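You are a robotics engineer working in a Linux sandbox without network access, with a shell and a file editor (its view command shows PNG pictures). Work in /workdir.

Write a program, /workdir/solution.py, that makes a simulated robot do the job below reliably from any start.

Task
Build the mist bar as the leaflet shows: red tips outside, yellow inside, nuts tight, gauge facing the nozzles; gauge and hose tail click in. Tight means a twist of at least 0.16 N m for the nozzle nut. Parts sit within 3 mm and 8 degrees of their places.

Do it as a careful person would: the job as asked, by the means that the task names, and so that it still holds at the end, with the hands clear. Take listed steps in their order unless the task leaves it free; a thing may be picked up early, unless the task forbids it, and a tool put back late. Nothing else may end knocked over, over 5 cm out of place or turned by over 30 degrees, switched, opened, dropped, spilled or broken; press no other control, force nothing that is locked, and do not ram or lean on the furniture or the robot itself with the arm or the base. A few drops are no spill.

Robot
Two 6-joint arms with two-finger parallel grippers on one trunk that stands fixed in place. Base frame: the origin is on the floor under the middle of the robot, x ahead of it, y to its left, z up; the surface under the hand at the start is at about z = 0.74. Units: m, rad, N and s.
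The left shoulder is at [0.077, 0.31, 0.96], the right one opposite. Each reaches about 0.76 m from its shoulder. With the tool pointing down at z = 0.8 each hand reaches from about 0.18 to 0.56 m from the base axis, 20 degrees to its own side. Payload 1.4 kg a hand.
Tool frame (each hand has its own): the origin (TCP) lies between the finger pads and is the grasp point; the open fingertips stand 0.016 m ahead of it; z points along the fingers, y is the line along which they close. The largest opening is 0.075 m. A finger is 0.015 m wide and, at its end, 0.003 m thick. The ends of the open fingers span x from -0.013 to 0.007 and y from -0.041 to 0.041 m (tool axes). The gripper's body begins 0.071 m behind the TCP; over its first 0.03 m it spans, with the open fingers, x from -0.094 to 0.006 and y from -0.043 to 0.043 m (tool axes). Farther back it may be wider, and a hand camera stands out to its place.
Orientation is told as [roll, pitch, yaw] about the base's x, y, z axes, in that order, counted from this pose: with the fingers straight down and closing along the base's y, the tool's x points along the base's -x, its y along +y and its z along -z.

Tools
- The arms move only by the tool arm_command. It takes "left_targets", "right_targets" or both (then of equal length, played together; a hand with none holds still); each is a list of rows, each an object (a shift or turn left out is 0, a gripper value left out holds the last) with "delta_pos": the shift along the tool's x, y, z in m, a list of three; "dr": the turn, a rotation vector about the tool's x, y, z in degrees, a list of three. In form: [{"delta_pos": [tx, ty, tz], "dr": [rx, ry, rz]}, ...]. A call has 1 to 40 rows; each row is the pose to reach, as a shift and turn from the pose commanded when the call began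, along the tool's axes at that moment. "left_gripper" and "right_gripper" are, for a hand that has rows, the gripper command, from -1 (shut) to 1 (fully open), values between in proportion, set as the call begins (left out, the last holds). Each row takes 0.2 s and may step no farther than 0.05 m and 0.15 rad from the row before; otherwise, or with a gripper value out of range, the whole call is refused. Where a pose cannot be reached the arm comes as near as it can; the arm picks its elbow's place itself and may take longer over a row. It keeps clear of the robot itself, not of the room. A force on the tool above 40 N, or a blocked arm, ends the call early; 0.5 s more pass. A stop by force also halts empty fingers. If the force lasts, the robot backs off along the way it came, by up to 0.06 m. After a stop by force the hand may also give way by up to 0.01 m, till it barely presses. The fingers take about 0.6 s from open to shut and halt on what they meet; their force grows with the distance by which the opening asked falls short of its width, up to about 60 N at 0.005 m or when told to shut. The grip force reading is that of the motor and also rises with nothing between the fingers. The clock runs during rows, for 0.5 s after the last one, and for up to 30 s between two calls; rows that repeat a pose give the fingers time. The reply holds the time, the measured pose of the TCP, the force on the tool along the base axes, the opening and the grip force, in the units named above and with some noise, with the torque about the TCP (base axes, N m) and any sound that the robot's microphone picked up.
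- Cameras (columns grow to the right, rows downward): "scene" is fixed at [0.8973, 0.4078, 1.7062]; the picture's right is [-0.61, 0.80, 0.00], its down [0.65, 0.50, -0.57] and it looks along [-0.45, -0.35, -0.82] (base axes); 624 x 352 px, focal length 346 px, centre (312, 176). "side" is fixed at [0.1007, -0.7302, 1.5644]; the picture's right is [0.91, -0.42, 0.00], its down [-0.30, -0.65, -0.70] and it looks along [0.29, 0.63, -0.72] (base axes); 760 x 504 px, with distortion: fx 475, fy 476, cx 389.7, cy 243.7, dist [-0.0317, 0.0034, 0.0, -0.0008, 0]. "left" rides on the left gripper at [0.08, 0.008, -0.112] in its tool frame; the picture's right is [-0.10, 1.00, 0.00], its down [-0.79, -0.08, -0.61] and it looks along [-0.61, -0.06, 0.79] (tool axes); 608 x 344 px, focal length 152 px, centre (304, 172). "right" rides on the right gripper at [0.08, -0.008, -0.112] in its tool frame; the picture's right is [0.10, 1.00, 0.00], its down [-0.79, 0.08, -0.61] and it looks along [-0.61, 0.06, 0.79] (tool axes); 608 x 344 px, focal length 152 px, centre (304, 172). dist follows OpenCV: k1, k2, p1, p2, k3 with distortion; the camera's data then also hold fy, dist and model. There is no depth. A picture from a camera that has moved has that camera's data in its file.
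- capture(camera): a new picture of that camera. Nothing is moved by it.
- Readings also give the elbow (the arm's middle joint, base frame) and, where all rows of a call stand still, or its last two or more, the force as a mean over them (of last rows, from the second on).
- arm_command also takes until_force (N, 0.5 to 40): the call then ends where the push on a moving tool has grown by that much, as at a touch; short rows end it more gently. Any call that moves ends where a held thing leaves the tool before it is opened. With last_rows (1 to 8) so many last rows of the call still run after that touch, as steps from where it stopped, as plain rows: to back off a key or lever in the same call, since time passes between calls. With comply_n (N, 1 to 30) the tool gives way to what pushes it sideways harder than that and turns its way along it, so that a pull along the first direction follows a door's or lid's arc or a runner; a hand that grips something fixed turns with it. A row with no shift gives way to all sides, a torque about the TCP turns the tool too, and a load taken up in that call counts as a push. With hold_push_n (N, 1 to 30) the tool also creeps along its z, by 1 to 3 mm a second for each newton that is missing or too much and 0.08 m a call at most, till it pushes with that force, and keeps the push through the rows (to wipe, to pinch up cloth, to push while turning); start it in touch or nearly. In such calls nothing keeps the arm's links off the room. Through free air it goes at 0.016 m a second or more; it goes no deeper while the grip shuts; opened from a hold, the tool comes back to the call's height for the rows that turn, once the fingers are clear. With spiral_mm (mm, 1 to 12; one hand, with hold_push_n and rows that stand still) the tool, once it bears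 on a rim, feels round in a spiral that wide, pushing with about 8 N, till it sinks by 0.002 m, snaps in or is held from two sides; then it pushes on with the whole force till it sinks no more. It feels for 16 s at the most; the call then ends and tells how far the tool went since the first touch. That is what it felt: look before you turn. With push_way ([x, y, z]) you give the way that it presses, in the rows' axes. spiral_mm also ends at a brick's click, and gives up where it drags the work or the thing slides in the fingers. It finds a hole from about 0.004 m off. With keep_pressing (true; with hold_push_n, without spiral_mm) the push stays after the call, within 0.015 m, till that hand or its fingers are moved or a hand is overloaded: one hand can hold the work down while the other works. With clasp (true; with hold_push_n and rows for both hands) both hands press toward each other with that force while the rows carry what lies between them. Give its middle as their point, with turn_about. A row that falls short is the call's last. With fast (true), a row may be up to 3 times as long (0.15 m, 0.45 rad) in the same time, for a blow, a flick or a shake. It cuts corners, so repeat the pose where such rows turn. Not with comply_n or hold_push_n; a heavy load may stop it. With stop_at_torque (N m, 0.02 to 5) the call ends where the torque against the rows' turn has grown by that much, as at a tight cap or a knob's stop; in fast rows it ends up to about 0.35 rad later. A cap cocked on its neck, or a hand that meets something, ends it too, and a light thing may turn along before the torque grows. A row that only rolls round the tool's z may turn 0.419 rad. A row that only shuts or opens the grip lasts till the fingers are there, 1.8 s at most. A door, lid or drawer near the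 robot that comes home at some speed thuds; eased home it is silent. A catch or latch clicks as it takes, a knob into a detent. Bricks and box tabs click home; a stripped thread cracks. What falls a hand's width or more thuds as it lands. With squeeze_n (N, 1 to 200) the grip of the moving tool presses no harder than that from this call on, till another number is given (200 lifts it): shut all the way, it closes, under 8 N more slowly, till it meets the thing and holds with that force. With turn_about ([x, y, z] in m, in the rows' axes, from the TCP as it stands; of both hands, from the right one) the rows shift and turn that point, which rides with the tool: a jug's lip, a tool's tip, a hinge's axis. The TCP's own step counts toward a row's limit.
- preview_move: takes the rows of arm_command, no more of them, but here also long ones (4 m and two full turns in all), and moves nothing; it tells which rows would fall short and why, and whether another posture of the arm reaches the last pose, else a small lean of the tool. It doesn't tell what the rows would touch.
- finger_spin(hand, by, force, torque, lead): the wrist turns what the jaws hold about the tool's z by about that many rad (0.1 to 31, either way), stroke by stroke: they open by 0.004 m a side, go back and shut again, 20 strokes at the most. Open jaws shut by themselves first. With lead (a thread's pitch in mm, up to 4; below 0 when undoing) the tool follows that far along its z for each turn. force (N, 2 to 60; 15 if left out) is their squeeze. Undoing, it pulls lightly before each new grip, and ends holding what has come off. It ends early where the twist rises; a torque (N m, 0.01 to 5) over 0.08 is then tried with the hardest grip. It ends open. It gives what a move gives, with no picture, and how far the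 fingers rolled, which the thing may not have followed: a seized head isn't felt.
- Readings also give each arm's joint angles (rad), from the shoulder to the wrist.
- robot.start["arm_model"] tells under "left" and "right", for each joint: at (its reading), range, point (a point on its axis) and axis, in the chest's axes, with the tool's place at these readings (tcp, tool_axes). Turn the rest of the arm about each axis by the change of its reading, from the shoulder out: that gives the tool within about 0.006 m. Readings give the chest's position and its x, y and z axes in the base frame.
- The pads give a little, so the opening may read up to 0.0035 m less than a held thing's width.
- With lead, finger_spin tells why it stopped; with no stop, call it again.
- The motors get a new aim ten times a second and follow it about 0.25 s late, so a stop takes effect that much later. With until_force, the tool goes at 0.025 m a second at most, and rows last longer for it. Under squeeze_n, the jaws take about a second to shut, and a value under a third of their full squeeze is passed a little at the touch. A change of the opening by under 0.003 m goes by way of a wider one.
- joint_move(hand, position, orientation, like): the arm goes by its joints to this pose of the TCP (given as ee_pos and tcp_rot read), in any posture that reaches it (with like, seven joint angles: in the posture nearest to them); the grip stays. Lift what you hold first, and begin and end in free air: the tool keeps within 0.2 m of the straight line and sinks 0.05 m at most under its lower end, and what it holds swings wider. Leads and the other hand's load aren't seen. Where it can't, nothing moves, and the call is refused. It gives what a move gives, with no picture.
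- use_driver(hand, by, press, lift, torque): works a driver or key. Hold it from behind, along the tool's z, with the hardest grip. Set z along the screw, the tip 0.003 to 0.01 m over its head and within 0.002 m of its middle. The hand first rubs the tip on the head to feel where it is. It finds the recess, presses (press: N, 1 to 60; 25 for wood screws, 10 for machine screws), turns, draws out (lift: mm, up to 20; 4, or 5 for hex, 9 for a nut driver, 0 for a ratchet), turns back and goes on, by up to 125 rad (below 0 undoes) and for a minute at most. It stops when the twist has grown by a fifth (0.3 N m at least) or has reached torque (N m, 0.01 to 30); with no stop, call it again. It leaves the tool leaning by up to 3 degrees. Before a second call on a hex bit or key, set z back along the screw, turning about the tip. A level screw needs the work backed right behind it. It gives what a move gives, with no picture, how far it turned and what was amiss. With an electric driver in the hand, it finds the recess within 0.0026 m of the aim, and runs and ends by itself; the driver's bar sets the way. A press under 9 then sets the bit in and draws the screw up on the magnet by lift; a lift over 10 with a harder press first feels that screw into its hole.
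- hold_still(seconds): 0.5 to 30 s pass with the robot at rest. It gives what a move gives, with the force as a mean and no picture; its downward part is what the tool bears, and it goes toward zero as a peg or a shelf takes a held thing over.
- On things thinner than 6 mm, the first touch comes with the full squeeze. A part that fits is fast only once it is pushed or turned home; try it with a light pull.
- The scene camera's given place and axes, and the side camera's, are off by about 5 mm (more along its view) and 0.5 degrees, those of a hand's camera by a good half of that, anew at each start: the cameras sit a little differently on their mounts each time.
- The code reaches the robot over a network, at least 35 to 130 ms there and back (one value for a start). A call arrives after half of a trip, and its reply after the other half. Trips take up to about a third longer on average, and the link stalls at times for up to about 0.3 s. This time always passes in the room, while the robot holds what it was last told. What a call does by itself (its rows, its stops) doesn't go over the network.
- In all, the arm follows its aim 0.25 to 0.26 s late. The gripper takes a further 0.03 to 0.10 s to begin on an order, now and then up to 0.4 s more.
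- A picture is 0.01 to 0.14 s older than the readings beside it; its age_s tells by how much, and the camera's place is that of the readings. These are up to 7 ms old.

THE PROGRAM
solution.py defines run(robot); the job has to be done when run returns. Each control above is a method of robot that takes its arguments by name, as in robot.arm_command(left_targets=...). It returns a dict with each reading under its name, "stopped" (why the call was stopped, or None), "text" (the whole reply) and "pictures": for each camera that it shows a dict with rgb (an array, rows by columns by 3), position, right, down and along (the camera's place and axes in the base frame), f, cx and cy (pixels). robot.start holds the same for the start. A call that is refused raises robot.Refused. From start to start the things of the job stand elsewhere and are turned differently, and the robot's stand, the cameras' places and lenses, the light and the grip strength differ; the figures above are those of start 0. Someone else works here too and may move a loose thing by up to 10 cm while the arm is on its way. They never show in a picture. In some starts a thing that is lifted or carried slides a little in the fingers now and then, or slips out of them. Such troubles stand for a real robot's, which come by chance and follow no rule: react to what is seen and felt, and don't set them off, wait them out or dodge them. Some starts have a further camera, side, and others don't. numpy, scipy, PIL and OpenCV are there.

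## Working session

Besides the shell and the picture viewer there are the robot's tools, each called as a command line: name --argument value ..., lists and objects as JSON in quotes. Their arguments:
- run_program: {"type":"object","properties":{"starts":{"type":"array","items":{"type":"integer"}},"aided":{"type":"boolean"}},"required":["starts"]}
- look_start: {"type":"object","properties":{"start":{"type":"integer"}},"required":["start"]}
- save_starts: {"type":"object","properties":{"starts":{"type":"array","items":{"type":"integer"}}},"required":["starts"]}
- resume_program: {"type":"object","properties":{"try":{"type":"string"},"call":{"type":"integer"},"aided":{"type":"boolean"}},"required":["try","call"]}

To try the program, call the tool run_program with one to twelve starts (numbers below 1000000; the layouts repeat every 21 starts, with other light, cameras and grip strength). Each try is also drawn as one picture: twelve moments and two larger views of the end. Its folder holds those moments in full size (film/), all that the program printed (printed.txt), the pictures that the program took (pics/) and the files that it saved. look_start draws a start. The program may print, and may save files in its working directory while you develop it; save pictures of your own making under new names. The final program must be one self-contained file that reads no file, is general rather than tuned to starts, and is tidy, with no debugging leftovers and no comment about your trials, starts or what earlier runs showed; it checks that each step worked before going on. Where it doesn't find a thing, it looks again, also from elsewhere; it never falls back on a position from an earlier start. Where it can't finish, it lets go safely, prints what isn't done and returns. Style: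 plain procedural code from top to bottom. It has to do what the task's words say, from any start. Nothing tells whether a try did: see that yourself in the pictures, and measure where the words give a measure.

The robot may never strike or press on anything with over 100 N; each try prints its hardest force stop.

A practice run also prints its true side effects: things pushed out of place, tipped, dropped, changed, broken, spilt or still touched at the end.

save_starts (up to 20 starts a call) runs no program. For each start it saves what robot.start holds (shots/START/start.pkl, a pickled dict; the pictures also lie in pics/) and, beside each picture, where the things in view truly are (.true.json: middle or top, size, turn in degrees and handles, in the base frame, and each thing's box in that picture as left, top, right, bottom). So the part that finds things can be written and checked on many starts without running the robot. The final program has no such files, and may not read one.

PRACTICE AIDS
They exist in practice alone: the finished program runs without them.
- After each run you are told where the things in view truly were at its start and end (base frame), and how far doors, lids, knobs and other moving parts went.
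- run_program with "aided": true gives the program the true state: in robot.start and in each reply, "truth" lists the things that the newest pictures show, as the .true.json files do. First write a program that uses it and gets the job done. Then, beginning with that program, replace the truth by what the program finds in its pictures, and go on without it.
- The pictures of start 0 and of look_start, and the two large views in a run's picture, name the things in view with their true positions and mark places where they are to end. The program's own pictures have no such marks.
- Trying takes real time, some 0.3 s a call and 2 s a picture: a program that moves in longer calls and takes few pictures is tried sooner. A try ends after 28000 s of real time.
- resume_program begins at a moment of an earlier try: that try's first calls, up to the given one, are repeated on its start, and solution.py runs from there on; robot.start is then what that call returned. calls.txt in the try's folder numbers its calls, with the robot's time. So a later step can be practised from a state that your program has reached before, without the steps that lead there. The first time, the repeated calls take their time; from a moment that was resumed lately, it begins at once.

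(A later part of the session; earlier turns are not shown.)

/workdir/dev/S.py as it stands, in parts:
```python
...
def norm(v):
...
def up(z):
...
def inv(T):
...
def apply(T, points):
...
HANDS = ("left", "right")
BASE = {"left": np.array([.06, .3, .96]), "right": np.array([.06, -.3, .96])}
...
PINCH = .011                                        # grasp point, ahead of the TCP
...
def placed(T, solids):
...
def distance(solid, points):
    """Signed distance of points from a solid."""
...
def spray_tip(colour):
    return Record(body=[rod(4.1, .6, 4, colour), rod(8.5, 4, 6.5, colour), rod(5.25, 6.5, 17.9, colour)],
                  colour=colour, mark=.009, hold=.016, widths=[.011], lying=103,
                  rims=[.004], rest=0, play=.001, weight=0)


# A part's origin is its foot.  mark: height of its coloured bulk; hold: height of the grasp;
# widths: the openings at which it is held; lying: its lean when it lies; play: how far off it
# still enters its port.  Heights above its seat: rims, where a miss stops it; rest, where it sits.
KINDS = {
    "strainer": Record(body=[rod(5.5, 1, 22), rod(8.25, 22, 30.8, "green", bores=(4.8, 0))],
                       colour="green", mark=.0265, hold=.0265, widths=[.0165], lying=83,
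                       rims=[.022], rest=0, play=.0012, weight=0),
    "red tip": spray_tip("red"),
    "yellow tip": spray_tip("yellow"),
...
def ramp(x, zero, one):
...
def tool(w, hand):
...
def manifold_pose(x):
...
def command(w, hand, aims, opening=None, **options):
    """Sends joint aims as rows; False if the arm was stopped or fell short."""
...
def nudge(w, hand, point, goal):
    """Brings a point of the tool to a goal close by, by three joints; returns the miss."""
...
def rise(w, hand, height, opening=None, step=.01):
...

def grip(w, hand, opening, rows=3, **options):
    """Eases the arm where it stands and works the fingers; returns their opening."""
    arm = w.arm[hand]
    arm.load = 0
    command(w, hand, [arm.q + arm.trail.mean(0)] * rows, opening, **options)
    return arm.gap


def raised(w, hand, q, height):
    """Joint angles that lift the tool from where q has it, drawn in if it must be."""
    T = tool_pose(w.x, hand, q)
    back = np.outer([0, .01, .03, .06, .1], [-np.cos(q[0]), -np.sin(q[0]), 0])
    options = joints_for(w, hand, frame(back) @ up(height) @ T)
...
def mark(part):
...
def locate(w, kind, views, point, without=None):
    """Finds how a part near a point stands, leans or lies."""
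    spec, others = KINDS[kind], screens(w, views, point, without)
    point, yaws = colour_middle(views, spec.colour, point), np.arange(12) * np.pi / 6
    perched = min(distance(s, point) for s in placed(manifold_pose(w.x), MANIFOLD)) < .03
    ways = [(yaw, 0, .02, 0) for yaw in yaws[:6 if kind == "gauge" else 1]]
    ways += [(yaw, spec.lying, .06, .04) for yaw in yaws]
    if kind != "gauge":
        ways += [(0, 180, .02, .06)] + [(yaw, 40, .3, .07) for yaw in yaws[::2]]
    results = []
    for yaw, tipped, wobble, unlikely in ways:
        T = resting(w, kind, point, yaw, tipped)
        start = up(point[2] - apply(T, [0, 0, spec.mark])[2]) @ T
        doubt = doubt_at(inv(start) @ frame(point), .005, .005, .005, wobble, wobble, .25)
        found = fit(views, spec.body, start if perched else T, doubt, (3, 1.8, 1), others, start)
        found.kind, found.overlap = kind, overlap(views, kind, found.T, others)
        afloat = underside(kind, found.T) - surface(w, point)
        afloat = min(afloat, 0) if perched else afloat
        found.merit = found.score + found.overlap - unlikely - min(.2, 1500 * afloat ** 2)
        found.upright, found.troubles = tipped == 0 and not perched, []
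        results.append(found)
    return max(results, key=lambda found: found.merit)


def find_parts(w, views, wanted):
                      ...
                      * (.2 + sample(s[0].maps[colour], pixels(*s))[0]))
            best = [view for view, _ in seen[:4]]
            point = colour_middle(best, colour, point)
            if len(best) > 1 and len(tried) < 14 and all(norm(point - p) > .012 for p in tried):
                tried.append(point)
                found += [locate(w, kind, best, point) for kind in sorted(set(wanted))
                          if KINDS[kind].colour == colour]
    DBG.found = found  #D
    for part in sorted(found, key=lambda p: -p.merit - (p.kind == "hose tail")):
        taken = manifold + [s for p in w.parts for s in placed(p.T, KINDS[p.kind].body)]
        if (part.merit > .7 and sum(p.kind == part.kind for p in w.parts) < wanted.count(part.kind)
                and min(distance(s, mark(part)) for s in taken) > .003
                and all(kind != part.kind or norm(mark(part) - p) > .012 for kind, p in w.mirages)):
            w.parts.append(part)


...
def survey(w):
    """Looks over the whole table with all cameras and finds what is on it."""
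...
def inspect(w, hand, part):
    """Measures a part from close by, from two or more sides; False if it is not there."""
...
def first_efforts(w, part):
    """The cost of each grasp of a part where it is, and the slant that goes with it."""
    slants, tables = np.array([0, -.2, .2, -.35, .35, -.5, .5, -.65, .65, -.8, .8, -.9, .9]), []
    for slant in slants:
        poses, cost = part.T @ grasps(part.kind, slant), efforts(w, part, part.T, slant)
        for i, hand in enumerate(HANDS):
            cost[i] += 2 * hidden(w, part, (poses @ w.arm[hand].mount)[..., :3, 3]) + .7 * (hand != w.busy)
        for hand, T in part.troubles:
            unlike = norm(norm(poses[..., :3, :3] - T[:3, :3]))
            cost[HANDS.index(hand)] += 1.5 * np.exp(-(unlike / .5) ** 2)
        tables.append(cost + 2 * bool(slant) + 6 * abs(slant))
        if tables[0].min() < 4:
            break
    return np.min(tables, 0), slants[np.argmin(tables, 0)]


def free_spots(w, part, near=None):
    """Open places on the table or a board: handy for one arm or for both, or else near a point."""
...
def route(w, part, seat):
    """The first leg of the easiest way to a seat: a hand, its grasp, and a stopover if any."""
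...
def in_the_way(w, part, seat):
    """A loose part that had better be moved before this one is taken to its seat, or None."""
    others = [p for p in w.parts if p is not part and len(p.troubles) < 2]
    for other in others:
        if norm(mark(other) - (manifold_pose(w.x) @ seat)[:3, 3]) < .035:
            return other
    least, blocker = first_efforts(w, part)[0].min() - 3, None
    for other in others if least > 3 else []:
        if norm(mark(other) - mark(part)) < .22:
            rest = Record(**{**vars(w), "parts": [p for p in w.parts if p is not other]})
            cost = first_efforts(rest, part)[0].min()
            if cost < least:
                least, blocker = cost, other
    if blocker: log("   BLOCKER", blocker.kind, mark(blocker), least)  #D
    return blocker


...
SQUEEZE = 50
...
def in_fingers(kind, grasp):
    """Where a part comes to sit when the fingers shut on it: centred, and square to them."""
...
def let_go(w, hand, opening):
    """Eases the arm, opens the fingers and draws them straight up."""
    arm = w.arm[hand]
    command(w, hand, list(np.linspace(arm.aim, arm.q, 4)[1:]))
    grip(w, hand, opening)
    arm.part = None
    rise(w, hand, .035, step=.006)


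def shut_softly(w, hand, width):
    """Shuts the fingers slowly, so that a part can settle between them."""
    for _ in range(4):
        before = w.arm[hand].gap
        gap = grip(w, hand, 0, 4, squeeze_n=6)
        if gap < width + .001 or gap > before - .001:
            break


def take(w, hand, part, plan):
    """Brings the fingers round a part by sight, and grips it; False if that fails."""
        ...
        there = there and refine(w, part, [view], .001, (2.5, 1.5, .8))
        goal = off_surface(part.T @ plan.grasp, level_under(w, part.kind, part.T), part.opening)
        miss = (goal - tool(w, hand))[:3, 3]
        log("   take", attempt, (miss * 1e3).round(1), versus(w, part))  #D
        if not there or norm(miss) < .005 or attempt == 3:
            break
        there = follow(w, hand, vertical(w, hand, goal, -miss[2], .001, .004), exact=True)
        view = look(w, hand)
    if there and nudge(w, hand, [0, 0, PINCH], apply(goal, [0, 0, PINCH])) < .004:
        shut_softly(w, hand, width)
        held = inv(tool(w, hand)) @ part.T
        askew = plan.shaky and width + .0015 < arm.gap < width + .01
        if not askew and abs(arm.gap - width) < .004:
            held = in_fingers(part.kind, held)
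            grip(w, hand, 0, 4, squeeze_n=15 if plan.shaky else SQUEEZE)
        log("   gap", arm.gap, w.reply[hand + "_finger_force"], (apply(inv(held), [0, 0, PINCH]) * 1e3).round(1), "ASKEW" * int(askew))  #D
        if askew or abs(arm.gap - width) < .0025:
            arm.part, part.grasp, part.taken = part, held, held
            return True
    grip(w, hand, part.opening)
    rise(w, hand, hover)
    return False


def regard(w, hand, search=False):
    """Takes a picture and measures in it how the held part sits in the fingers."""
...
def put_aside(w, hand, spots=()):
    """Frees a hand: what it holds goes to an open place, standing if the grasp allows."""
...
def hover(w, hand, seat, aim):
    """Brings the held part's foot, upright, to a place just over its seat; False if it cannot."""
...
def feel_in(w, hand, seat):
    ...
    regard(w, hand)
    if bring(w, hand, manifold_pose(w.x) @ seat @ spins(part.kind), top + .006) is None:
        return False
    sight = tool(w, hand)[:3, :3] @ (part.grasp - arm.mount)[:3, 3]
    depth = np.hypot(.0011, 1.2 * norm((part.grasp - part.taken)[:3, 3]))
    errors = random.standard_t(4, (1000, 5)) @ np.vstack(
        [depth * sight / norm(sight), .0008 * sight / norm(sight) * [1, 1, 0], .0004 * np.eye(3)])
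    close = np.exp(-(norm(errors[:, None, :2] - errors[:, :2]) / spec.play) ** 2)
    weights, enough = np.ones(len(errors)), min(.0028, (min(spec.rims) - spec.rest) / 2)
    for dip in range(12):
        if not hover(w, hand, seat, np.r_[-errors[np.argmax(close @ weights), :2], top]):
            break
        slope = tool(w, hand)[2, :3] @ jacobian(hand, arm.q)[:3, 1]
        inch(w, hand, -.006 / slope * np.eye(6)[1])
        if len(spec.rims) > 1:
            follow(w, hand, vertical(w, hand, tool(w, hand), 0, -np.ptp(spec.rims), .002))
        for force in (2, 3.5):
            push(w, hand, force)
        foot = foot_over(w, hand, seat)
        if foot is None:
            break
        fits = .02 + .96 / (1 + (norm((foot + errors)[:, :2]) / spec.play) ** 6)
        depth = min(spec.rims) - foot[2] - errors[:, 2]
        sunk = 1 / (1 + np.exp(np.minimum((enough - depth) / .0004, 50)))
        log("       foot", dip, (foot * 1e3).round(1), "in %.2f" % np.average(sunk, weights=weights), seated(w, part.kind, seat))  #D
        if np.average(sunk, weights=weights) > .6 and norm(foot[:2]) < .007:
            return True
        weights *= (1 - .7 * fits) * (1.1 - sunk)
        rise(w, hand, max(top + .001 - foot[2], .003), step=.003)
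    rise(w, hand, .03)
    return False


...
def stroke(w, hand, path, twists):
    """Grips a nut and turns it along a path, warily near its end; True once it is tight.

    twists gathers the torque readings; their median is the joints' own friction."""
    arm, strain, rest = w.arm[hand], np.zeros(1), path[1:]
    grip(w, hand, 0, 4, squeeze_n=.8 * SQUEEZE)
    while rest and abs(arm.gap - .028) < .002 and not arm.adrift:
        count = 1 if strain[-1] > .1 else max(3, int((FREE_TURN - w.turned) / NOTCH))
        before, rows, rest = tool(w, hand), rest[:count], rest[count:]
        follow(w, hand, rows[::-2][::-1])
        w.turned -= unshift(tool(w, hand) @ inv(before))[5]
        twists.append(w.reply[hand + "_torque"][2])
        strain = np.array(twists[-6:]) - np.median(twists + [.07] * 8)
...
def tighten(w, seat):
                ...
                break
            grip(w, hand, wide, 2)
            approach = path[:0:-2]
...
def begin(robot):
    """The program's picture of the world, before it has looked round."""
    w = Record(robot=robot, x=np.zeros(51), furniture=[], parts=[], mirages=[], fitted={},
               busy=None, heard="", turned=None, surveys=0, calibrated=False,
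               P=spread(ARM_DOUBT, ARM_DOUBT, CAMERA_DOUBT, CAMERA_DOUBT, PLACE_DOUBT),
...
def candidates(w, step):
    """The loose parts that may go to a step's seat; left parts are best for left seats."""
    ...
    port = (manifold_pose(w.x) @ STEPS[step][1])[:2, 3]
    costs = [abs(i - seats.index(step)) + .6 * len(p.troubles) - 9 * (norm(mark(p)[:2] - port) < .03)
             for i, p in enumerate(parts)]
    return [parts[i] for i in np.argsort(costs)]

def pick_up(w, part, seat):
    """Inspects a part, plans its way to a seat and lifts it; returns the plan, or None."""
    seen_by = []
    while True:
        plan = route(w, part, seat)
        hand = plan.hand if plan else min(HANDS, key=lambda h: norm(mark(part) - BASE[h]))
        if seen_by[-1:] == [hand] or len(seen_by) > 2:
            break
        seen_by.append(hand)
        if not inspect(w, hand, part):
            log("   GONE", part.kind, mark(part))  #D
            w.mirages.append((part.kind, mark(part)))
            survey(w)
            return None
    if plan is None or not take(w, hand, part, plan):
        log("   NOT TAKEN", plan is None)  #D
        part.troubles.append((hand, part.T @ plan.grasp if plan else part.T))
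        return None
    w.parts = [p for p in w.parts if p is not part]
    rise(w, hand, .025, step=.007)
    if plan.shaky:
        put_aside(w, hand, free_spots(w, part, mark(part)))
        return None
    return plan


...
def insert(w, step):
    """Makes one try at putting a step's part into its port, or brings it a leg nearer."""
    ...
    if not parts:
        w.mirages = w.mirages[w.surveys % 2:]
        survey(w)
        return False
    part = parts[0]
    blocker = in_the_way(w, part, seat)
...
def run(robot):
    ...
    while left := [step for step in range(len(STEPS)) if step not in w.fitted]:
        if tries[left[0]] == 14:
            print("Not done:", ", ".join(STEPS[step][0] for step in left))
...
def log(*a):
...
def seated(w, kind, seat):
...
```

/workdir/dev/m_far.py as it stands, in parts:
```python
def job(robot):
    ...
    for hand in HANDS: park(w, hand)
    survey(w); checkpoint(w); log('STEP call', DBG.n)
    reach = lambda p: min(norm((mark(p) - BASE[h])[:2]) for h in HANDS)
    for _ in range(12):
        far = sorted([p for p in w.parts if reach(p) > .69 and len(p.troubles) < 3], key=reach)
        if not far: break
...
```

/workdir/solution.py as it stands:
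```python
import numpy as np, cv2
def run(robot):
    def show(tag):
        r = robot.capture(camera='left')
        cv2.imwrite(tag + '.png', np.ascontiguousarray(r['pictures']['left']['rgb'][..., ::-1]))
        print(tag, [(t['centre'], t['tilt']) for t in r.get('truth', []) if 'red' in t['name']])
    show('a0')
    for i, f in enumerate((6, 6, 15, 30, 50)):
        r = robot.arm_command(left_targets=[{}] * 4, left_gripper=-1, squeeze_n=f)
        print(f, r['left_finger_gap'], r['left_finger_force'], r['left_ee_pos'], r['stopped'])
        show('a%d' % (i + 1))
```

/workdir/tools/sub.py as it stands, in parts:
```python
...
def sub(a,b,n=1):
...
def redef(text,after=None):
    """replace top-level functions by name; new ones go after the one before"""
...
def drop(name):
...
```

View /workdir/v/a.png

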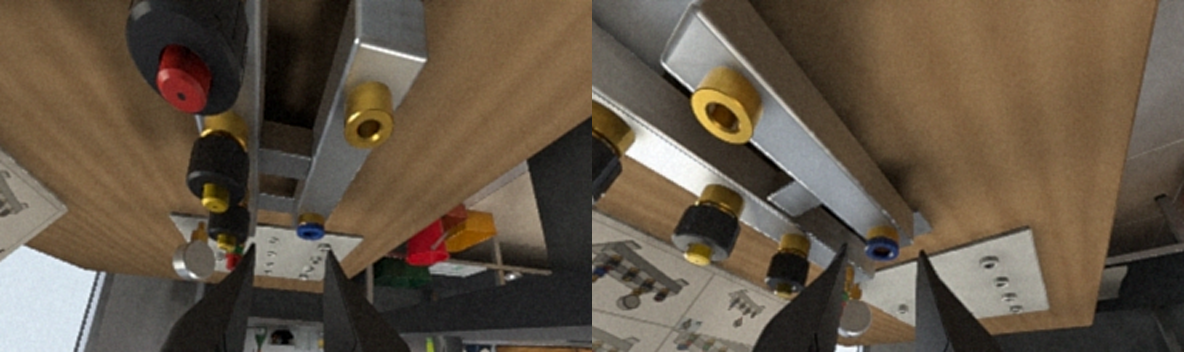

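```bash
cd /workdir; cp -r src /tmp/src_019; cat dev/m_far.py; python - <<'E'
import sys; sys.path.insert(0,'tools')
from sub import *
sub("mark=.009, hold=.016,","mark=.009, hold=.0173,")
sub("""# A part's origin is its foot.  mark: height of its coloured bulk; hold: height of the grasp;
# widths: the openings at which it is held; lying: its lean when it lies; play: how far off it
# still enters its port.  Heights above its seat: rims, where a miss stops it; rest, where it sits.
""","""# A part's origin is its foot.  mark: height of its coloured bulk; hold: height of the grasp;
# widths: the openings at which it is held; lying: its lean in degrees when it lies; play: how far
# off it still enters its port; weight: in N.  Heights above its seat: rims, where a miss stops it;
# rest, where it sits before it is screwed down.
""")
# fingers without easing
redef('''
def grip(w, hand, opening, rows=3, **options):
    """Works the fingers while the arm keeps its aim; returns their opening."""
    command(w, hand, [w.arm[hand].aim] * rows, opening, **options)
    return w.arm[hand].gap

def ease(w, hand, opening=None, **options):
    """Takes the strain off the arm where it stands."""
    arm = w.arm[hand]
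    arm.load = 0
    command(w, hand, [arm.q + arm.trail.mean(0)] * 3, opening, **options)
''')
sub("""    grip(w, hand, opening)
    arm.part = None""","""    ease(w, hand, opening)
    arm.part = None""")
sub("    grip(w, hand, 0, 4, squeeze_n=.8 * SQUEEZE)","    ease(w, hand, 0, squeeze_n=.8 * SQUEEZE)")
sub("            grip(w, hand, wide, 2)","            ease(w, hand, wide)")
# troubles
sub("parts=[], mirages=[], fitted={},","parts=[], troubles=[], fitted={},")
sub("surveys=0, calibrated=False,","surveys=0, in_vain=0, calibrated=False,")
sub("        found.upright, found.troubles = tipped == 0 and not perched, []\n","        found.upright = tipped == 0 and not perched\n")
sub("""    for part in sorted(found, key=lambda p: -p.merit - (p.kind == "hose tail")):
        taken = manifold + [s for p in w.parts for s in placed(p.T, KINDS[p.kind].body)]
        if (part.merit > .7 and sum(p.kind == part.kind for p in w.parts) < wanted.count(part.kind)
                and min(distance(s, mark(part)) for s in taken) > .003
                and all(kind != part.kind or norm(mark(part) - p) > .012 for kind, p in w.mirages)):
""","""    for part in sorted(found, key=lambda p: -credit(w, p)):
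        taken = manifold + [s for p in w.parts for s in placed(p.T, KINDS[p.kind].body)]
        alike = [p for p in w.parts if p.kind == part.kind]
        if (part.merit > .7 and len(alike) < wanted.count(part.kind)
                and min(distance(s, mark(part)) for s in taken) > .003
                and all(norm(mark(part) - mark(p)) > .017 for p in alike)):
""")
redef('''
def troubles(w, part):
    """The failed tries at a part where it now is."""
    return [t for t in w.troubles if t.kind == part.kind and norm(t.place - mark(part)) < .02]

def credit(w, part):
    """How far a find is believed; the manifold's shadows and brass mimic parts."""
    x, y, _ = apply(inv(manifold_pose(w.x)), mark(part))
    return (part.merit + (part.kind == "hose tail") - .15 * len(troubles(w, part))
            - .5 * (abs(x) < .12 and -.04 < y < .065))
''','locate')
sub("""        for hand, T in part.troubles:
            unlike = norm(norm(poses[..., :3, :3] - T[:3, :3]))
            cost[HANDS.index(hand)] += 1.5""","""        for trouble in troubles(w, part):
            unlike = norm(norm(poses[..., :3, :3] - trouble.T[:3, :3]))
            cost[HANDS.index(trouble.hand)] += 1.5""")
sub("len(p.troubles) < 2]","len(troubles(w, p)) < 2]")
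sub("""    costs = [abs(i - seats.index(step)) + .6 * len(p.troubles) - 9 * (norm(mark(p)[:2] - port) < .03)
             for i, p in enumerate(parts)]""","""    costs = [abs(i - seats.index(step)) + .6 * len(troubles(w, p))
             - 3.5 * (norm(mark(p)[:2] - port) < .03) for i, p in enumerate(parts)]""")
redef('''
def pick_up(w, part, seat):
    """Inspects a part, plans its way to a seat and lifts it; returns the plan, or None."""
    seen_by, there = [], True
    while there:
        plan = route(w, part, seat)
        hand = plan.hand if plan else min(HANDS, key=lambda h: norm(mark(part) - BASE[h]))
        if seen_by[-1:] == [hand] or len(seen_by) > 2:
            break
        seen_by.append(hand)
        there = inspect(w, hand, part)
    if not (there and plan and take(w, hand, part, plan)):
        log("   NOT TAKEN" if there else "   GONE", part.kind, mark(part), plan is None)  #D
        w.troubles.append(Record(kind=part.kind, place=mark(part), hand=hand,
                                 T=part.T @ plan.grasp if there and plan else part.T))
        if not there or len(troubles(w, part)) % 3 == 0:
            survey(w)
        return None
    w.parts = [p for p in w.parts if p is not part]
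    rise(w, hand, .025, step=.007)
    if plan.shaky:
        put_aside(w, hand, free_spots(w, part, mark(part)))
        return None
    return plan
''')
sub("""        w.mirages = w.mirages[w.surveys % 2:]
        survey(w)
        return False
""","""        survey(w)
        w.in_vain += not candidates(w, step)
        return False
""")
sub("""        if tries[left[0]] == 14:""","""        if tries[left[0]] == 14 or w.in_vain == 3:""")
sub('''    if there and nudge(w, hand, [0, 0, PINCH], apply(goal, [0, 0, PINCH])) < .004:
        shut_softly(w, hand, width)
        held = inv(tool(w, hand)) @ part.T
        askew = plan.shaky and width + .0015 < arm.gap < width + .01
        if not askew and abs(arm.gap - width) < .004:
            held = in_fingers(part.kind, held)
            grip(w, hand, 0, 4, squeeze_n=15 if plan.shaky else SQUEEZE)
        log("   gap", arm.gap, w.reply[hand + "_finger_force"], (apply(inv(held), [0, 0, PINCH]) * 1e3).round(1), "ASKEW" * int(askew))  #D
        if askew or abs(arm.gap - width) < .0025:
            arm.part, part.grasp, part.taken = part, held, held
            return True
    grip(w, hand, part.opening)
''','''    if (there and nudge(w, hand, [0, 0, PINCH], apply(goal, [0, 0, PINCH])) < .004
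            and close_on(w, hand, part, width, plan.shaky)):
        return True
    arm.part = None
    grip(w, hand, part.opening)
''')
drop('shut_softly')
redef('''
def close_on(w, hand, part, width, shaky):
    """Shuts the fingers softly, and squeezes only if the part then sits well between them."""
    arm = w.arm[hand]
    for _ in range(4):
        before = arm.gap
        if not width + .001 < grip(w, hand, 0, 4, squeeze_n=6) < before - .001:
            break
    held, askew = inv(tool(w, hand)) @ part.T, arm.gap > width + .003
    log("   gap", arm.gap, w.reply[hand + "_finger_force"], (apply(inv(held), [0, 0, PINCH]) * 1e3).round(1), "ASKEW" * int(askew))  #D
    held = held if askew else in_fingers(part.kind, held)
    arm.part, part.grasp, part.taken = part, held, held
    if shaky or abs(arm.gap - width) > .004:
        return shaky and width - .002 < arm.gap < width + .01
    if width < .02 and len(troubles(w, part)) < 2:
        regard(w, hand)
        if norm(((part.grasp - held) @ up(KINDS[part.kind].hold))[:3, 3]) > .003:
            return False
    return abs(grip(w, hand, 0, 4, squeeze_n=SQUEEZE) - width) < .0025
''','let_go')
sub("""    weights, enough = np.ones(len(errors)), min(.0028, (min(spec.rims) - spec.rest) / 2)
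    for dip in range(12):
        if not hover(w, hand, seat, np.r_[-errors[np.argmax(close @ weights), :2], top]):
""","""    weights = missed = np.ones(len(errors))
    for _ in range(12):
        likeliest = np.argmax(close @ missed)
        if not hover(w, hand, seat, np.r_[-errors[likeliest, :2], top]):
""")
sub("""        fits = .02 + .96 / (1 + (norm((foot + errors)[:, :2]) / spec.play) ** 6)
        depth = min(spec.rims) - foot[2] - errors[:, 2]
        sunk = 1 / (1 + np.exp(np.minimum((enough - depth) / .0004, 50)))
        log("       foot", dip, (foot * 1e3).round(1), "in %.2f" % np.average(sunk, weights=weights), seated(w, part.kind, seat))  #D
        if np.average(sunk, weights=weights) > .6 and norm(foot[:2]) < .007:
            return True
        weights *= (1 - .7 * fits) * (1.1 - sunk)
""","""        entered, missed = weights * outcomes(spec, foot + errors, close[likeliest])
        weights = entered + missed
        log("       foot", _, (foot * 1e3).round(1), "in %.2f" % (entered.sum() / weights.sum()), seated(w, part.kind, seat))  #D
        if entered.sum() > .85 * weights.sum():
            return True
""")
redef('''
def outcomes(spec, feet, aimed):
    """For places where a dip may have ended, how well each fits entering and missing the port."""
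    off, depth = norm(feet[:, :2]), min(spec.rims) - feet[:, 2]
    on_rim, at_rest = 1 / (1 + (np.array([depth, feet[:, 2] - spec.rest]) / .0006) ** 4)
    fits = 1 / (1 + (off / spec.play) ** 6)
    return np.array([(fits + .15 * (off < .006)) * (at_rest + .2 * ramp(depth, .0025, .004)),
                     (1 - .7 * np.maximum(fits, aimed)) * (on_rim + .05 * (depth < 0) + .1 * (off > .006) + 1e-4)])
''','hover')
E
python tools/build.py; cat > tools/q22.py <<'E'
from lib import *
import re,glob
rng=np.random.default_rng(0)
rows=[]
for f in sorted(glob.glob('runs/01[5-9]*/out.txt')):
    kind=None
    for l in open(f):
        m=re.search(r'route (.*?) (left|right) tilt (-?\d+)',l)
        if m: kind,tilt=m[1],np.radians(int(m[3])+33)
        m=re.search(r'foot 0 \[(.*?)\] in (\S+) TRUE \[(.*?)\]',l)
        if m:
            foot=np.array(m[1].split(),float)/1e3; tr=np.array(m[3].split(),float)
            s=np.array([np.sin(tilt),0,-np.cos(tilt)])
            e=rng.standard_t(4,(1000,5))@np.vstack([.0011*s,.0008*s*[1,1,0],.0004*np.eye(3)])
            sp=KINDS[kind]
            a,b=outcomes(sp,foot+e,np.exp(-(norm(e[:,:2])/sp.play)**2))
            p=a.sum()/(a+b).sum(); true=tr[2]<min(sp.rims)*1e3-1.6 and norm(tr[:2])<6
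            rows.append((p>.85,true))
            if .15<p<.93 or (p>.85)!=true: print(f[5:16],kind,foot*1e3,m[2],'%.2f'%p,tr)
print(len(rows),sum(a==b for a,b in rows))
E
python tools/q22.py
```

```text
def job(robot):
    robot = Spy(robot); w = begin(robot); restore(w); DBG.cap = 900
    for hand in HANDS: park(w, hand)
    survey(w); checkpoint(w); log('STEP call', DBG.n)
    reach = lambda p: min(norm((mark(p) - BASE[h])[:2]) for h in HANDS)
    for _ in range(12):
        far = sorted([p for p in w.parts if reach(p) > .69 and len(p.troubles) < 3], key=reach)
        if not far: break
        DBG.progress = DBG.clock
        part = far[0]; seat = dict(STEPS)[part.kind]; log('STEP', part.kind, reach(part), 'call', DBG.n); checkpoint(w)
        blocker = in_the_way(w, part, seat)
        plan = pick_up(w, blocker or part, dict(STEPS)[(blocker or part).kind])
        if plan: put_aside(w, plan.hand, [s for s in free_spots(w, blocker or part) if norm(s - mark(part)) > .23])
run.__defaults__ = (job,)
018_start15 nut [-1.5 -1.7  7.3] 0.79 0.91 [ 1.9 -2.5  7. ]
018_start15 gauge [ 0.   5.6 -0.2] 1.00 0.72 [-1.  -0.3  0.5]
018_start16 red tip [-1.5  0.5  1.3] 0.74 0.86 [ 1.4  0.4 -0. ]
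018_start5/ nut [-2.4 -3.2  7.1] 0.84 0.77 [-0.1 -0.6  5. ]
018_start5/ hose tail [ 0.2 -0.1 12.4] 0.09 0.04 [ 0.3 -0.7 12. ]
018_start8/ red tip [-5.9  2.2 -6.8] 1.00 0.21 [ 3.9 -8.4 -5. ]
019_start12 strainer [-4.7  1.9 10.5] 1.00 0.49 [-0.6  0.2 11.5]
019_start12 red tip [-1.1  0.9  1.6] 0.59 0.69 [ 1.  -0.4 -0. ]
019_start29 red tip [-1.7  1.1  2. ] 0.49 0.27 [ 0.  -1.5 -0. ]
019_start29 red tip [-1.4  0.8  2.3] 0.43 0.20 [ 0.6 -1.  -0. ]
019_start37 strainer [-3.2 -1.3 10.6] 1.00 0.89 [0.3 0.5 7.5]
019_start37 red tip [-2.3 -0.6  1.6] 0.64 0.69 [ 0.4  0.4 -0. ]
128 120
```

```bash
cd /workdir; python - <<'E'
import sys; sys.path.insert(0,'tools')
from sub import *
redef('''
def outcomes(spec, feet, aimed):
    """For places where a dip may have ended, how well each fits entering and missing the port."""
    off, depth, to_go = norm(feet[:, :2]), min(spec.rims) - feet[:, 2], feet[:, 2] - spec.rest
    on_rim, at_rest = 1 / (1 + (np.array([depth, to_go]) / .0006) ** 4)
    fits, sunk = 1 / (1 + (off / spec.play) ** 6), ramp(depth, .0025, .004) * (to_go > -.002)
    stopped = on_rim + .05 * (depth < 0) + .1 * (off > .008) + 1e-4
    return np.array([(fits + .2 * (off < .007)) * (at_rest + .3 * sunk),
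                     (1 - .7 * np.maximum(fits, aimed)) * stopped])
''')
E
sed -i 's/len(p.troubles)/len(troubles(w, p))/' dev/m_far.py; python tools/build.py dev/m_far.py; python tools/q22.py; grep -n "mirages\|\.troubles\|shut_softly" solution.py
```

```text
018_start16 red tip [-1.5  0.5  1.3] 0.74 0.89 [ 1.4  0.4 -0. ]
018_start5/ hose tail [ 0.2 -0.1 12.4] 0.09 0.06 [ 0.3 -0.7 12. ]
019_start12 strainer [-4.7  1.9 10.5] 1.00 0.91 [-0.6  0.2 11.5]
019_start12 red tip [-1.1  0.9  1.6] 0.59 0.75 [ 1.  -0.4 -0. ]
019_start29 red tip [-1.7  1.1  2. ] 0.49 0.34 [ 0.  -1.5 -0. ]
019_start29 red tip [-1.4  0.8  2.3] 0.43 0.25 [ 0.6 -1.  -0. ]
019_start37 red tip [-2.3 -0.6  1.6] 0.64 0.75 [ 0.4  0.4 -0. ]
128 123
1058:    return [t for t in w.troubles if t.kind == part.kind and norm(t.place - mark(part)) < .02]
1780:        w.troubles.append(Record(kind=part.kind, place=mark(part), hand=hand,
```

run_program --starts '[41,62,83,29,8,16]' --aided true

```text
start 41: the program ran to its end; ended at 341 s after 154 calls; force stops 0; side effects: none; picture: runs/021_start41/film.png
truly, at the start (base frame, m): mist bar manifold middle [0.517, 0.138, 0.775], turned 87.0 degrees; nozzle strainer middle [0.497, 0.3, 0.755], turned -130.0 degrees; red spray tip middle [0.392, 0.406, 0.749], turned 173.0 degrees; nozzle strainer middle [0.399, 0.179, 0.755], turned 142.0 degrees; yellow spray tip middle [0.796, 0.43, 0.749], turned 124.0 degrees; nozzle strainer middle [0.414, 0.23, 0.755], turned 84.0 degrees; yellow spray tip middle [0.644, 0.316, 0.757], turned 37.0 degrees; nozzle strainer middle [0.406, 0.27, 0.755], turned -32.0 degrees; red spray tip middle [0.549, 0.62, 0.749], turned 61.0 degrees; nozzle nut middle [0.542, -0.253, 0.759], turned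 -103.0 degrees; nozzle nut middle [0.388, 0.118, 0.751], turned -154.0 degrees; nozzle nut middle [0.522, -0.151, 0.759], turned 118.0 degrees; nozzle nut middle [0.43, -0.115, 0.759], turned 65.0 degrees; pressure gauge middle [0.473, 0.621, 0.779], turned -170.0 degrees; hose tail middle [0.611, -0.224, 0.776], turned -5.0 degrees; white fittings board middle [0.549, -0.171, 0.749], turned -96.0 degrees
truly, at the end (base frame, m): mist bar manifold middle [0.517, 0.138, 0.775], turned 87.0 degrees; nozzle strainer middle [0.497, 0.3, 0.755], turned -130.0 degrees; red spray tip middle [0.392, 0.406, 0.749], turned 173.0 degrees; nozzle strainer middle [0.399, 0.179, 0.755], turned 142.0 degrees; yellow spray tip middle [0.793, 0.447, 0.747], turned -112.0 degrees; nozzle strainer middle [0.414, 0.23, 0.755], turned 84.0 degrees; yellow spray tip middle [0.644, 0.316, 0.757], turned 37.0 degrees; nozzle strainer middle [0.406, 0.27, 0.755], turned -32.0 degrees; red spray tip middle [0.549, 0.62, 0.749], turned 61.0 degrees; nozzle nut middle [0.542, -0.253, 0.759], turned -103.0 degrees; nozzle nut middle [0.388, 0.118, 0.751], turned -154.0 degrees; nozzle nut middle [0.522, -0.151, 0.759], turned 118.0 degrees; nozzle nut middle [0.43, -0.115, 0.759], turned 65.0 degrees; pressure gauge middle [0.473, 0.621, 0.779], turned -170.0 degrees; hose tail middle [0.611, -0.224, 0.776], turned -5.0 degrees; white parts board middle [0.557, 0.435, 0.75], turned -90.0 degrees
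fitted 0
sim 341 s, real 384 s, cpu 113 s, 65 views, 260 MB

start 62: the program ran to its end; ended at 318 s after 137 calls; force stops 0; side effects: none; picture: runs/021_start62/film.png
truly, at the start (base frame, m): mist bar manifold middle [0.517, 0.138, 0.775], turned 87.0 degrees; nozzle strainer middle [0.497, 0.3, 0.755], turned -130.0 degrees; red spray tip middle [0.392, 0.406, 0.749], turned 173.0 degrees; nozzle strainer middle [0.399, 0.179, 0.755], turned 142.0 degrees; yellow spray tip middle [0.796, 0.43, 0.749], turned 124.0 degrees; nozzle strainer middle [0.414, 0.23, 0.755], turned 84.0 degrees; yellow spray tip middle [0.644, 0.316, 0.757], turned 37.0 degrees; nozzle strainer middle [0.406, 0.27, 0.755], turned -32.0 degrees; red spray tip middle [0.549, 0.62, 0.749], turned 61.0 degrees; nozzle nut middle [0.542, -0.253, 0.759], turned -103.0 degrees; nozzle nut middle [0.388, 0.118, 0.751], turned -154.0 degrees; nozzle nut middle [0.522, -0.151, 0.759], turned 118.0 degrees; nozzle nut middle [0.43, -0.115, 0.759], turned 65.0 degrees; pressure gauge middle [0.473, 0.621, 0.779], turned -170.0 degrees; hose tail middle [0.611, -0.224, 0.776], turned -5.0 degrees; white parts board middle [0.557, 0.435, 0.75], turned -90.0 degrees
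truly, at the end (base frame, m): mist bar manifold middle [0.517, 0.138, 0.775], turned 87.0 degrees; nozzle strainer middle [0.497, 0.3, 0.755], turned -130.0 degrees; red spray tip middle [0.392, 0.406, 0.749], turned 173.0 degrees; nozzle strainer middle [0.399, 0.179, 0.755], turned 142.0 degrees; yellow spray tip middle [0.787, 0.445, 0.749], turned 114.0 degrees; nozzle strainer middle [0.414, 0.23, 0.755], turned 84.0 degrees; yellow spray tip middle [0.644, 0.316, 0.757], turned 37.0 degrees; nozzle strainer middle [0.406, 0.27, 0.755], turned -32.0 degrees; red spray tip middle [0.549, 0.62, 0.749], turned 61.0 degrees; nozzle nut middle [0.542, -0.253, 0.759], turned -103.0 degrees; nozzle nut middle [0.388, 0.118, 0.751], turned -154.0 degrees; nozzle nut middle [0.522, -0.151, 0.759], turned 118.0 degrees; nozzle nut middle [0.43, -0.115, 0.759], turned 65.0 degrees; pressure gauge middle [0.473, 0.621, 0.779], turned -170.0 degrees; hose tail middle [0.611, -0.224, 0.776], turned -5.0 degrees; white parts board middle [0.557, 0.435, 0.75], turned -90.0 degrees
fitted 0
sim 318 s, real 308 s, cpu 97 s, 60 views, 260 MB

start 83: the program ran to its end; ended at 256 s after 98 calls; force stops 0; side effects: none; picture: runs/021_start83/film.png
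truly, at the start (base frame, m): mist bar manifold middle [0.517, 0.138, 0.775], turned 87.0 degrees; nozzle strainer middle [0.497, 0.3, 0.755], turned -130.0 degrees; red spray tip middle [0.392, 0.406, 0.749], turned 173.0 degrees; nozzle strainer middle [0.399, 0.179, 0.755], turned 142.0 degrees; yellow spray tip middle [0.796, 0.43, 0.749], turned 124.0 degrees; nozzle strainer middle [0.414, 0.23, 0.755], turned 84.0 degrees; yellow spray tip middle [0.644, 0.316, 0.757], turned 37.0 degrees; nozzle strainer middle [0.406, 0.27, 0.755], turned -32.0 degrees; red spray tip middle [0.549, 0.62, 0.749], turned 61.0 degrees; nozzle nut middle [0.542, -0.253, 0.759], turned -103.0 degrees; nozzle nut middle [0.388, 0.118, 0.751], turned -154.0 degrees; nozzle nut middle [0.522, -0.151, 0.759], turned 118.0 degrees; nozzle nut middle [0.43, -0.115, 0.759], turned 65.0 degrees; pressure gauge middle [0.473, 0.621, 0.779], turned -170.0 degrees; hose tail middle [0.611, -0.224, 0.776], turned -5.0 degrees; white fittings board middle [0.549, -0.171, 0.749], turned -96.0 degrees
truly, at the end (base frame, m): mist bar manifold middle [0.517, 0.138, 0.775], turned 87.0 degrees; nozzle strainer middle [0.497, 0.3, 0.755], turned -130.0 degrees; red spray tip middle [0.392, 0.406, 0.749], turned 173.0 degrees; nozzle strainer middle [0.399, 0.179, 0.755], turned 142.0 degrees; yellow spray tip middle [0.611, 0.525, 0.756], turned -106.0 degrees; nozzle strainer middle [0.414, 0.23, 0.755], turned 84.0 degrees; yellow spray tip middle [0.644, 0.316, 0.757], turned 37.0 degrees; nozzle strainer middle [0.406, 0.27, 0.755], turned -32.0 degrees; red spray tip middle [0.549, 0.62, 0.749], turned 61.0 degrees; nozzle nut middle [0.542, -0.253, 0.759], turned -103.0 degrees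; nozzle nut middle [0.388, 0.118, 0.751], turned -154.0 degrees; nozzle nut middle [0.522, -0.151, 0.759], turned 118.0 degrees; nozzle nut middle [0.43, -0.115, 0.759], turned 65.0 degrees; pressure gauge middle [0.473, 0.621, 0.779], turned -170.0 degrees; hose tail middle [0.611, -0.224, 0.776], turned -5.0 degrees; white parts board middle [0.557, 0.435, 0.75], turned -90.0 degrees
fitted 0
sim 256 s, real 304 s, cpu 82 s, 39 views, 260 MB

start 29: the program ran to its end; ended at 531 s after 237 calls; force stops 0; side effects: none; picture: runs/021_start29/film.png
truly, at the start (base frame, m): mist bar manifold middle [0.495, 0.048, 0.775], turned -138.0 degrees; nozzle strainer middle [0.787, 0.466, 0.755], turned -109.0 degrees; red spray tip middle [0.773, 0.237, 0.757], turned 114.0 degrees; nozzle strainer middle [0.511, 0.227, 0.755], turned -99.0 degrees; yellow spray tip middle [0.748, 0.132, 0.757], turned -118.0 degrees; nozzle strainer middle [0.761, 0.403, 0.763], turned 78.0 degrees; yellow spray tip middle [0.581, 0.183, 0.749], turned 71.0 degrees; nozzle strainer middle [0.546, -0.068, 0.755], turned 106.0 degrees; red spray tip middle [0.723, 0.372, 0.757], turned -50.0 degrees; nozzle nut middle [0.503, -0.112, 0.751], turned 170.0 degrees; nozzle nut middle [0.229, -0.16, 0.759], turned 54.0 degrees; nozzle nut middle [0.348, 0.138, 0.751], turned 22.0 degrees; nozzle nut middle [0.364, -0.087, 0.759], turned 47.0 degrees; pressure gauge middle [0.795, 0.178, 0.787], turned 120.0 degrees; hose tail middle [0.451, 0.168, 0.768], turned -90.0 degrees; white fittings board middle [0.286, -0.165, 0.749], turned -133.0 degrees
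truly, at the end (base frame, m): mist bar manifold middle [0.495, 0.048, 0.775], turned -138.0 degrees; nozzle strainer middle [0.68, 0.309, 0.756], turned -6.0 degrees; red spray tip middle [0.291, -0.113, 0.757], turned 10.0 degrees; nozzle strainer middle [0.511, 0.227, 0.755], turned -99.0 degrees; yellow spray tip middle [0.28, -0.043, 0.757], turned 174.0 degrees; nozzle strainer middle [0.771, 0.417, 0.747], turned 111.0 degrees; yellow spray tip middle [0.581, 0.183, 0.749], turned 71.0 degrees; nozzle strainer middle [0.546, -0.068, 0.755], turned 106.0 degrees; red spray tip middle [0.723, 0.372, 0.757], turned -50.0 degrees; nozzle nut middle [0.503, -0.112, 0.751], turned 170.0 degrees; nozzle nut middle [0.229, -0.16, 0.759], turned 54.0 degrees; nozzle nut middle [0.348, 0.138, 0.751], turned 22.0 degrees; nozzle nut middle [0.364, -0.087, 0.759], turned 47.0 degrees; pressure gauge middle [0.195, -0.051, 0.755], turned 57.0 degrees; hose tail middle [0.451, 0.168, 0.768], turned -90.0 degrees; white fittings board middle [0.286, -0.165, 0.749], turned -133.0 degrees
fitted 0
sim 531 s, real 526 s, cpu 141 s, 85 views, 260 MB

start 8: the program ran to its end; ended at 502 s after 239 calls; force stops 0; side effects: none; picture: runs/021_start8/film.png
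truly, at the start (base frame, m): mist bar manifold middle [0.495, 0.048, 0.775], turned -138.0 degrees; nozzle strainer middle [0.788, 0.465, 0.755], turned -109.0 degrees; red spray tip middle [0.773, 0.237, 0.757], turned 114.0 degrees; nozzle strainer middle [0.511, 0.227, 0.755], turned -99.0 degrees; yellow spray tip middle [0.748, 0.132, 0.757], turned -118.0 degrees; nozzle strainer middle [0.761, 0.402, 0.763], turned 78.0 degrees; yellow spray tip middle [0.581, 0.183, 0.749], turned 71.0 degrees; nozzle strainer middle [0.546, -0.068, 0.755], turned 106.0 degrees; red spray tip middle [0.723, 0.372, 0.757], turned -50.0 degrees; nozzle nut middle [0.503, -0.112, 0.751], turned 170.0 degrees; nozzle nut middle [0.229, -0.16, 0.759], turned 54.0 degrees; nozzle nut middle [0.348, 0.138, 0.751], turned 22.0 degrees; nozzle nut middle [0.364, -0.087, 0.759], turned 47.0 degrees; pressure gauge middle [0.795, 0.178, 0.787], turned 120.0 degrees; hose tail middle [0.451, 0.168, 0.768], turned -90.0 degrees; white fittings board middle [0.286, -0.165, 0.749], turned -133.0 degrees
truly, at the end (base frame, m): mist bar manifold middle [0.495, 0.048, 0.775], turned -138.0 degrees; nozzle strainer middle [0.573, 0.374, 0.747], turned -152.0 degrees; red spray tip middle [0.418, 0.104, 0.749], turned 67.0 degrees; nozzle strainer middle [0.511, 0.227, 0.755], turned -99.0 degrees; yellow spray tip middle [0.274, -0.049, 0.757], turned 178.0 degrees; nozzle strainer middle [0.292, -0.117, 0.763], turned -34.0 degrees; yellow spray tip middle [0.581, 0.183, 0.749], turned 71.0 degrees; nozzle strainer middle [0.546, -0.068, 0.755], turned 106.0 degrees; red spray tip middle [0.723, 0.372, 0.757], turned -50.0 degrees; nozzle nut middle [0.503, -0.112, 0.751], turned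 170.0 degrees; nozzle nut middle [0.229, -0.16, 0.759], turned 54.0 degrees; nozzle nut middle [0.348, 0.138, 0.751], turned 22.0 degrees; nozzle nut middle [0.364, -0.087, 0.759], turned 47.0 degrees; pressure gauge middle [0.469, 0.204, 0.762], turned 143.0 degrees; hose tail middle [0.451, 0.168, 0.768], turned -90.0 degrees; white parts board middle [0.708, 0.274, 0.75], turned -136.0 degrees
fitted 0
sim 502 s, real 514 s, cpu 115 s, 74 views, 260 MB

start 16: the program ran to its end; ended at 314 s after 131 calls; force stops 2, the hardest at 40 N; side effects: none; picture: runs/021_start16/film.png
truly, at the start (base frame, m): mist bar manifold middle [0.519, -0.106, 0.775], turned 89.0 degrees; nozzle strainer middle [0.694, 0.221, 0.755], turned 18.0 degrees; red spray tip middle [0.399, 0.17, 0.757], turned 103.0 degrees; nozzle strainer middle [0.611, 0.245, 0.763], turned 138.0 degrees; yellow spray tip middle [0.757, 0.126, 0.749], turned 23.0 degrees; nozzle strainer middle [0.35, -0.119, 0.755], turned 175.0 degrees; yellow spray tip middle [0.337, 0.198, 0.749], turned -76.0 degrees; nozzle strainer middle [0.744, 0.18, 0.755], turned -74.0 degrees; red spray tip middle [0.534, 0.111, 0.757], turned 30.0 degrees; nozzle nut middle [0.539, -0.313, 0.759], turned 92.0 degrees; nozzle nut middle [0.418, -0.244, 0.755], turned -176.0 degrees; nozzle nut middle [0.414, -0.548, 0.751], turned 137.0 degrees; nozzle nut middle [0.49, -0.303, 0.759], turned -165.0 degrees; pressure gauge middle [0.599, 0.065, 0.787], turned 128.0 degrees; hose tail middle [0.34, -0.322, 0.768], turned 147.0 degrees; white fittings board middle [0.522, -0.387, 0.749], turned -91.0 degrees
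truly, at the end (base frame, m): mist bar manifold middle [0.519, -0.106, 0.775], turned 89.0 degrees; nozzle strainer middle [0.675, 0.246, 0.748], turned 17.0 degrees; red spray tip middle [0.399, 0.17, 0.757], turned 103.0 degrees; nozzle strainer middle [0.609, 0.37, 0.748], turned 32.0 degrees; yellow spray tip middle [0.704, 0.306, 0.749], turned 61.0 degrees; nozzle strainer middle [0.35, -0.119, 0.755], turned 175.0 degrees; yellow spray tip middle [0.337, 0.198, 0.749], turned -76.0 degrees; nozzle strainer middle [0.464, 0.351, 0.755], turned -51.0 degrees; red spray tip middle [0.534, 0.111, 0.757], turned 30.0 degrees; nozzle nut middle [0.539, -0.313, 0.759], turned 92.0 degrees; nozzle nut middle [0.418, -0.244, 0.755], turned -176.0 degrees; nozzle nut middle [0.414, -0.548, 0.751], turned 137.0 degrees; nozzle nut middle [0.49, -0.303, 0.759], turned -165.0 degrees; pressure gauge middle [0.599, 0.065, 0.787], turned 128.0 degrees; hose tail middle [0.34, -0.322, 0.768], turned 147.0 degrees; white parts board middle [0.507, 0.185, 0.75], turned -90.0 degrees
fitted 0
sim 314 s, real 358 s, cpu 90 s, 50 views, 260 MB
```

```bash
cd /workdir; for r in 41 62 83 16; do echo == $r; W=165 tools/g 021_start$r 170 999 "STEP|route|gap|GONE|LOST|NOT |!|SLID|set down|BLOCK|TIGHT|REFUSED|nudge|MOVING" | head -$([ $r = 16 ] && echo 30 || echo 13); done
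```

```text
== 41
 205 route yellow tip left tilt 64 cost 20.9 22.9 slant 0.9 
 222 nudge 7 [-0.6 -0.3 -1.5] [-1.3 -4. -0.2]
 224 gap 0.0 0.2 [-1.8 -5.2 19.] 
 228 NOT TAKEN yellow tip [0.7949 0.4266 0.7519] False
 228 STEP yellow tip 0.7457419143672206 call 89
 228 route yellow tip left tilt 64 cost 22.5 24.4 slant 0.9 
 235 route yellow tip left tilt 80 cost 25.3 29.5 slant 0.9 
 253 nudge 6 [-0.5 -0.2 -1.3] [0.8 -0.2 2.2]
 256 gap 0.0 41.2 [-0.3 12.4 12.9] 
 258 NOT TAKEN yellow tip [0.7861 0.447 0.7509] False
 258 STEP yellow tip 0.7408028439748517 call 108
 258 route yellow tip left tilt 80 cost 27.0 31.2 slant 0.9 
 278 NOT TAKEN yellow tip [0.7919 0.4432 0.7516] True
== 62
 204 route yellow tip left tilt 66 cost 22.0 24.2 slant 0.9 
 216 nudge 4 [-0.2 -0.1 -0.7] [-0.3 -1. -2.]
 219 gap 0.0 0.0 [-2.2 -3.7 17.8] 
 222 NOT TAKEN yellow tip [0.7975 0.4291 0.7517] False
 222 STEP yellow tip 0.7487299555539136 call 84
 222 route yellow tip left tilt 64 cost 22.8 24.8 slant 0.9 
 231 route yellow tip left tilt 66 cost 23.9 26.1 slant 0.9 
 242 nudge 2 [-0.2 0. -0.6] [-0.5 -3.9 -0.5]
 245 gap 0.0 29.7 [-2.2 -5.8 17.1] 
 247 NOT TAKEN yellow tip [0.7978 0.4361 0.7519] False
 247 STEP yellow tip 0.750244290366661 call 97
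 247 route yellow tip left tilt 66 cost 25.2 27.4 slant 0.9 
 255 NOT TAKEN yellow tip [0.7896 0.4434 0.7528] True
== 83
 176 STEP call 69
 176 STEP yellow tip 0.7477660288903288 call 69
 176 route yellow tip left tilt 64 cost 23.2 25.2 slant 0.9 
 214 route yellow tip left tilt 64 cost 19.8 21.8 slant 0.9 
 233 nudge 7 [-0.4 -0.1 -1.3] [0.3 -0.9 -0.8]
 236 gap 0.0186 5.6 [-1.9 -4.3 16.5] ASKEW
 256 set down err [-3.3 -3.7 -0.3] tilt 103 yaw -106.0
== 16
 180 STEP call 69
 180 STEP strainer 0.6918141778012648 call 69
 180 route strainer left tilt 54 cost 1.4 2.7 slant 0.0 
 217 route strainer left tilt 54 cost 1.2 2.5 slant 0.0 
 230 nudge 3 [-0. 0.2 -0.6] [-2. -2.2 -3.2]
 232 gap 0.0163 5.8 [0.1 -0.1 27.] 
 251 set down err [-4.9 2.6 0.5] tilt 0 yaw -51.0
 251 STEP yellow tip 0.7162974122466738 call 93
 251 route yellow tip left tilt 58 cost 14.6 16.1 slant 0.65 
 260 route yellow tip left tilt 56 cost 13.1 14.4 slant 0.65 
 267 ! left stopped in row 6 (left hand): the force on the tool passed its limit at 40 N (the readings are from after the stop); the commanded pose is now the measur
 270 NOT TAKEN yellow tip [0.7564 0.126 0.7515] False
 270 STEP yellow tip 0.7178239601160483 call 103
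 270 route yellow tip left tilt 58 cost 14.4 15.9 slant 0.65 
 280 route yellow tip left tilt 56 cost 13.6 14.9 slant 0.5 
 285 MOVING [-0.2 0.1 7.8 2.8 -1.3 -1.7]
 296 ! left stopped in row 2 (left hand): the force on the tool passed its limit at 40 N (the readings are from after the stop); the commanded pose is now the measur
 296 nudge 2 [1.8 1. -0.2] [-0.5 -0.5 -2.]
 297 gap 0.011 12.7 [-7.1 -1.3 12.3] 
 300 TIGHT way left -0.0041 -0.0057
 314 set down err [-0.6 -0.6 0.] tilt 42 yaw 61.0
```

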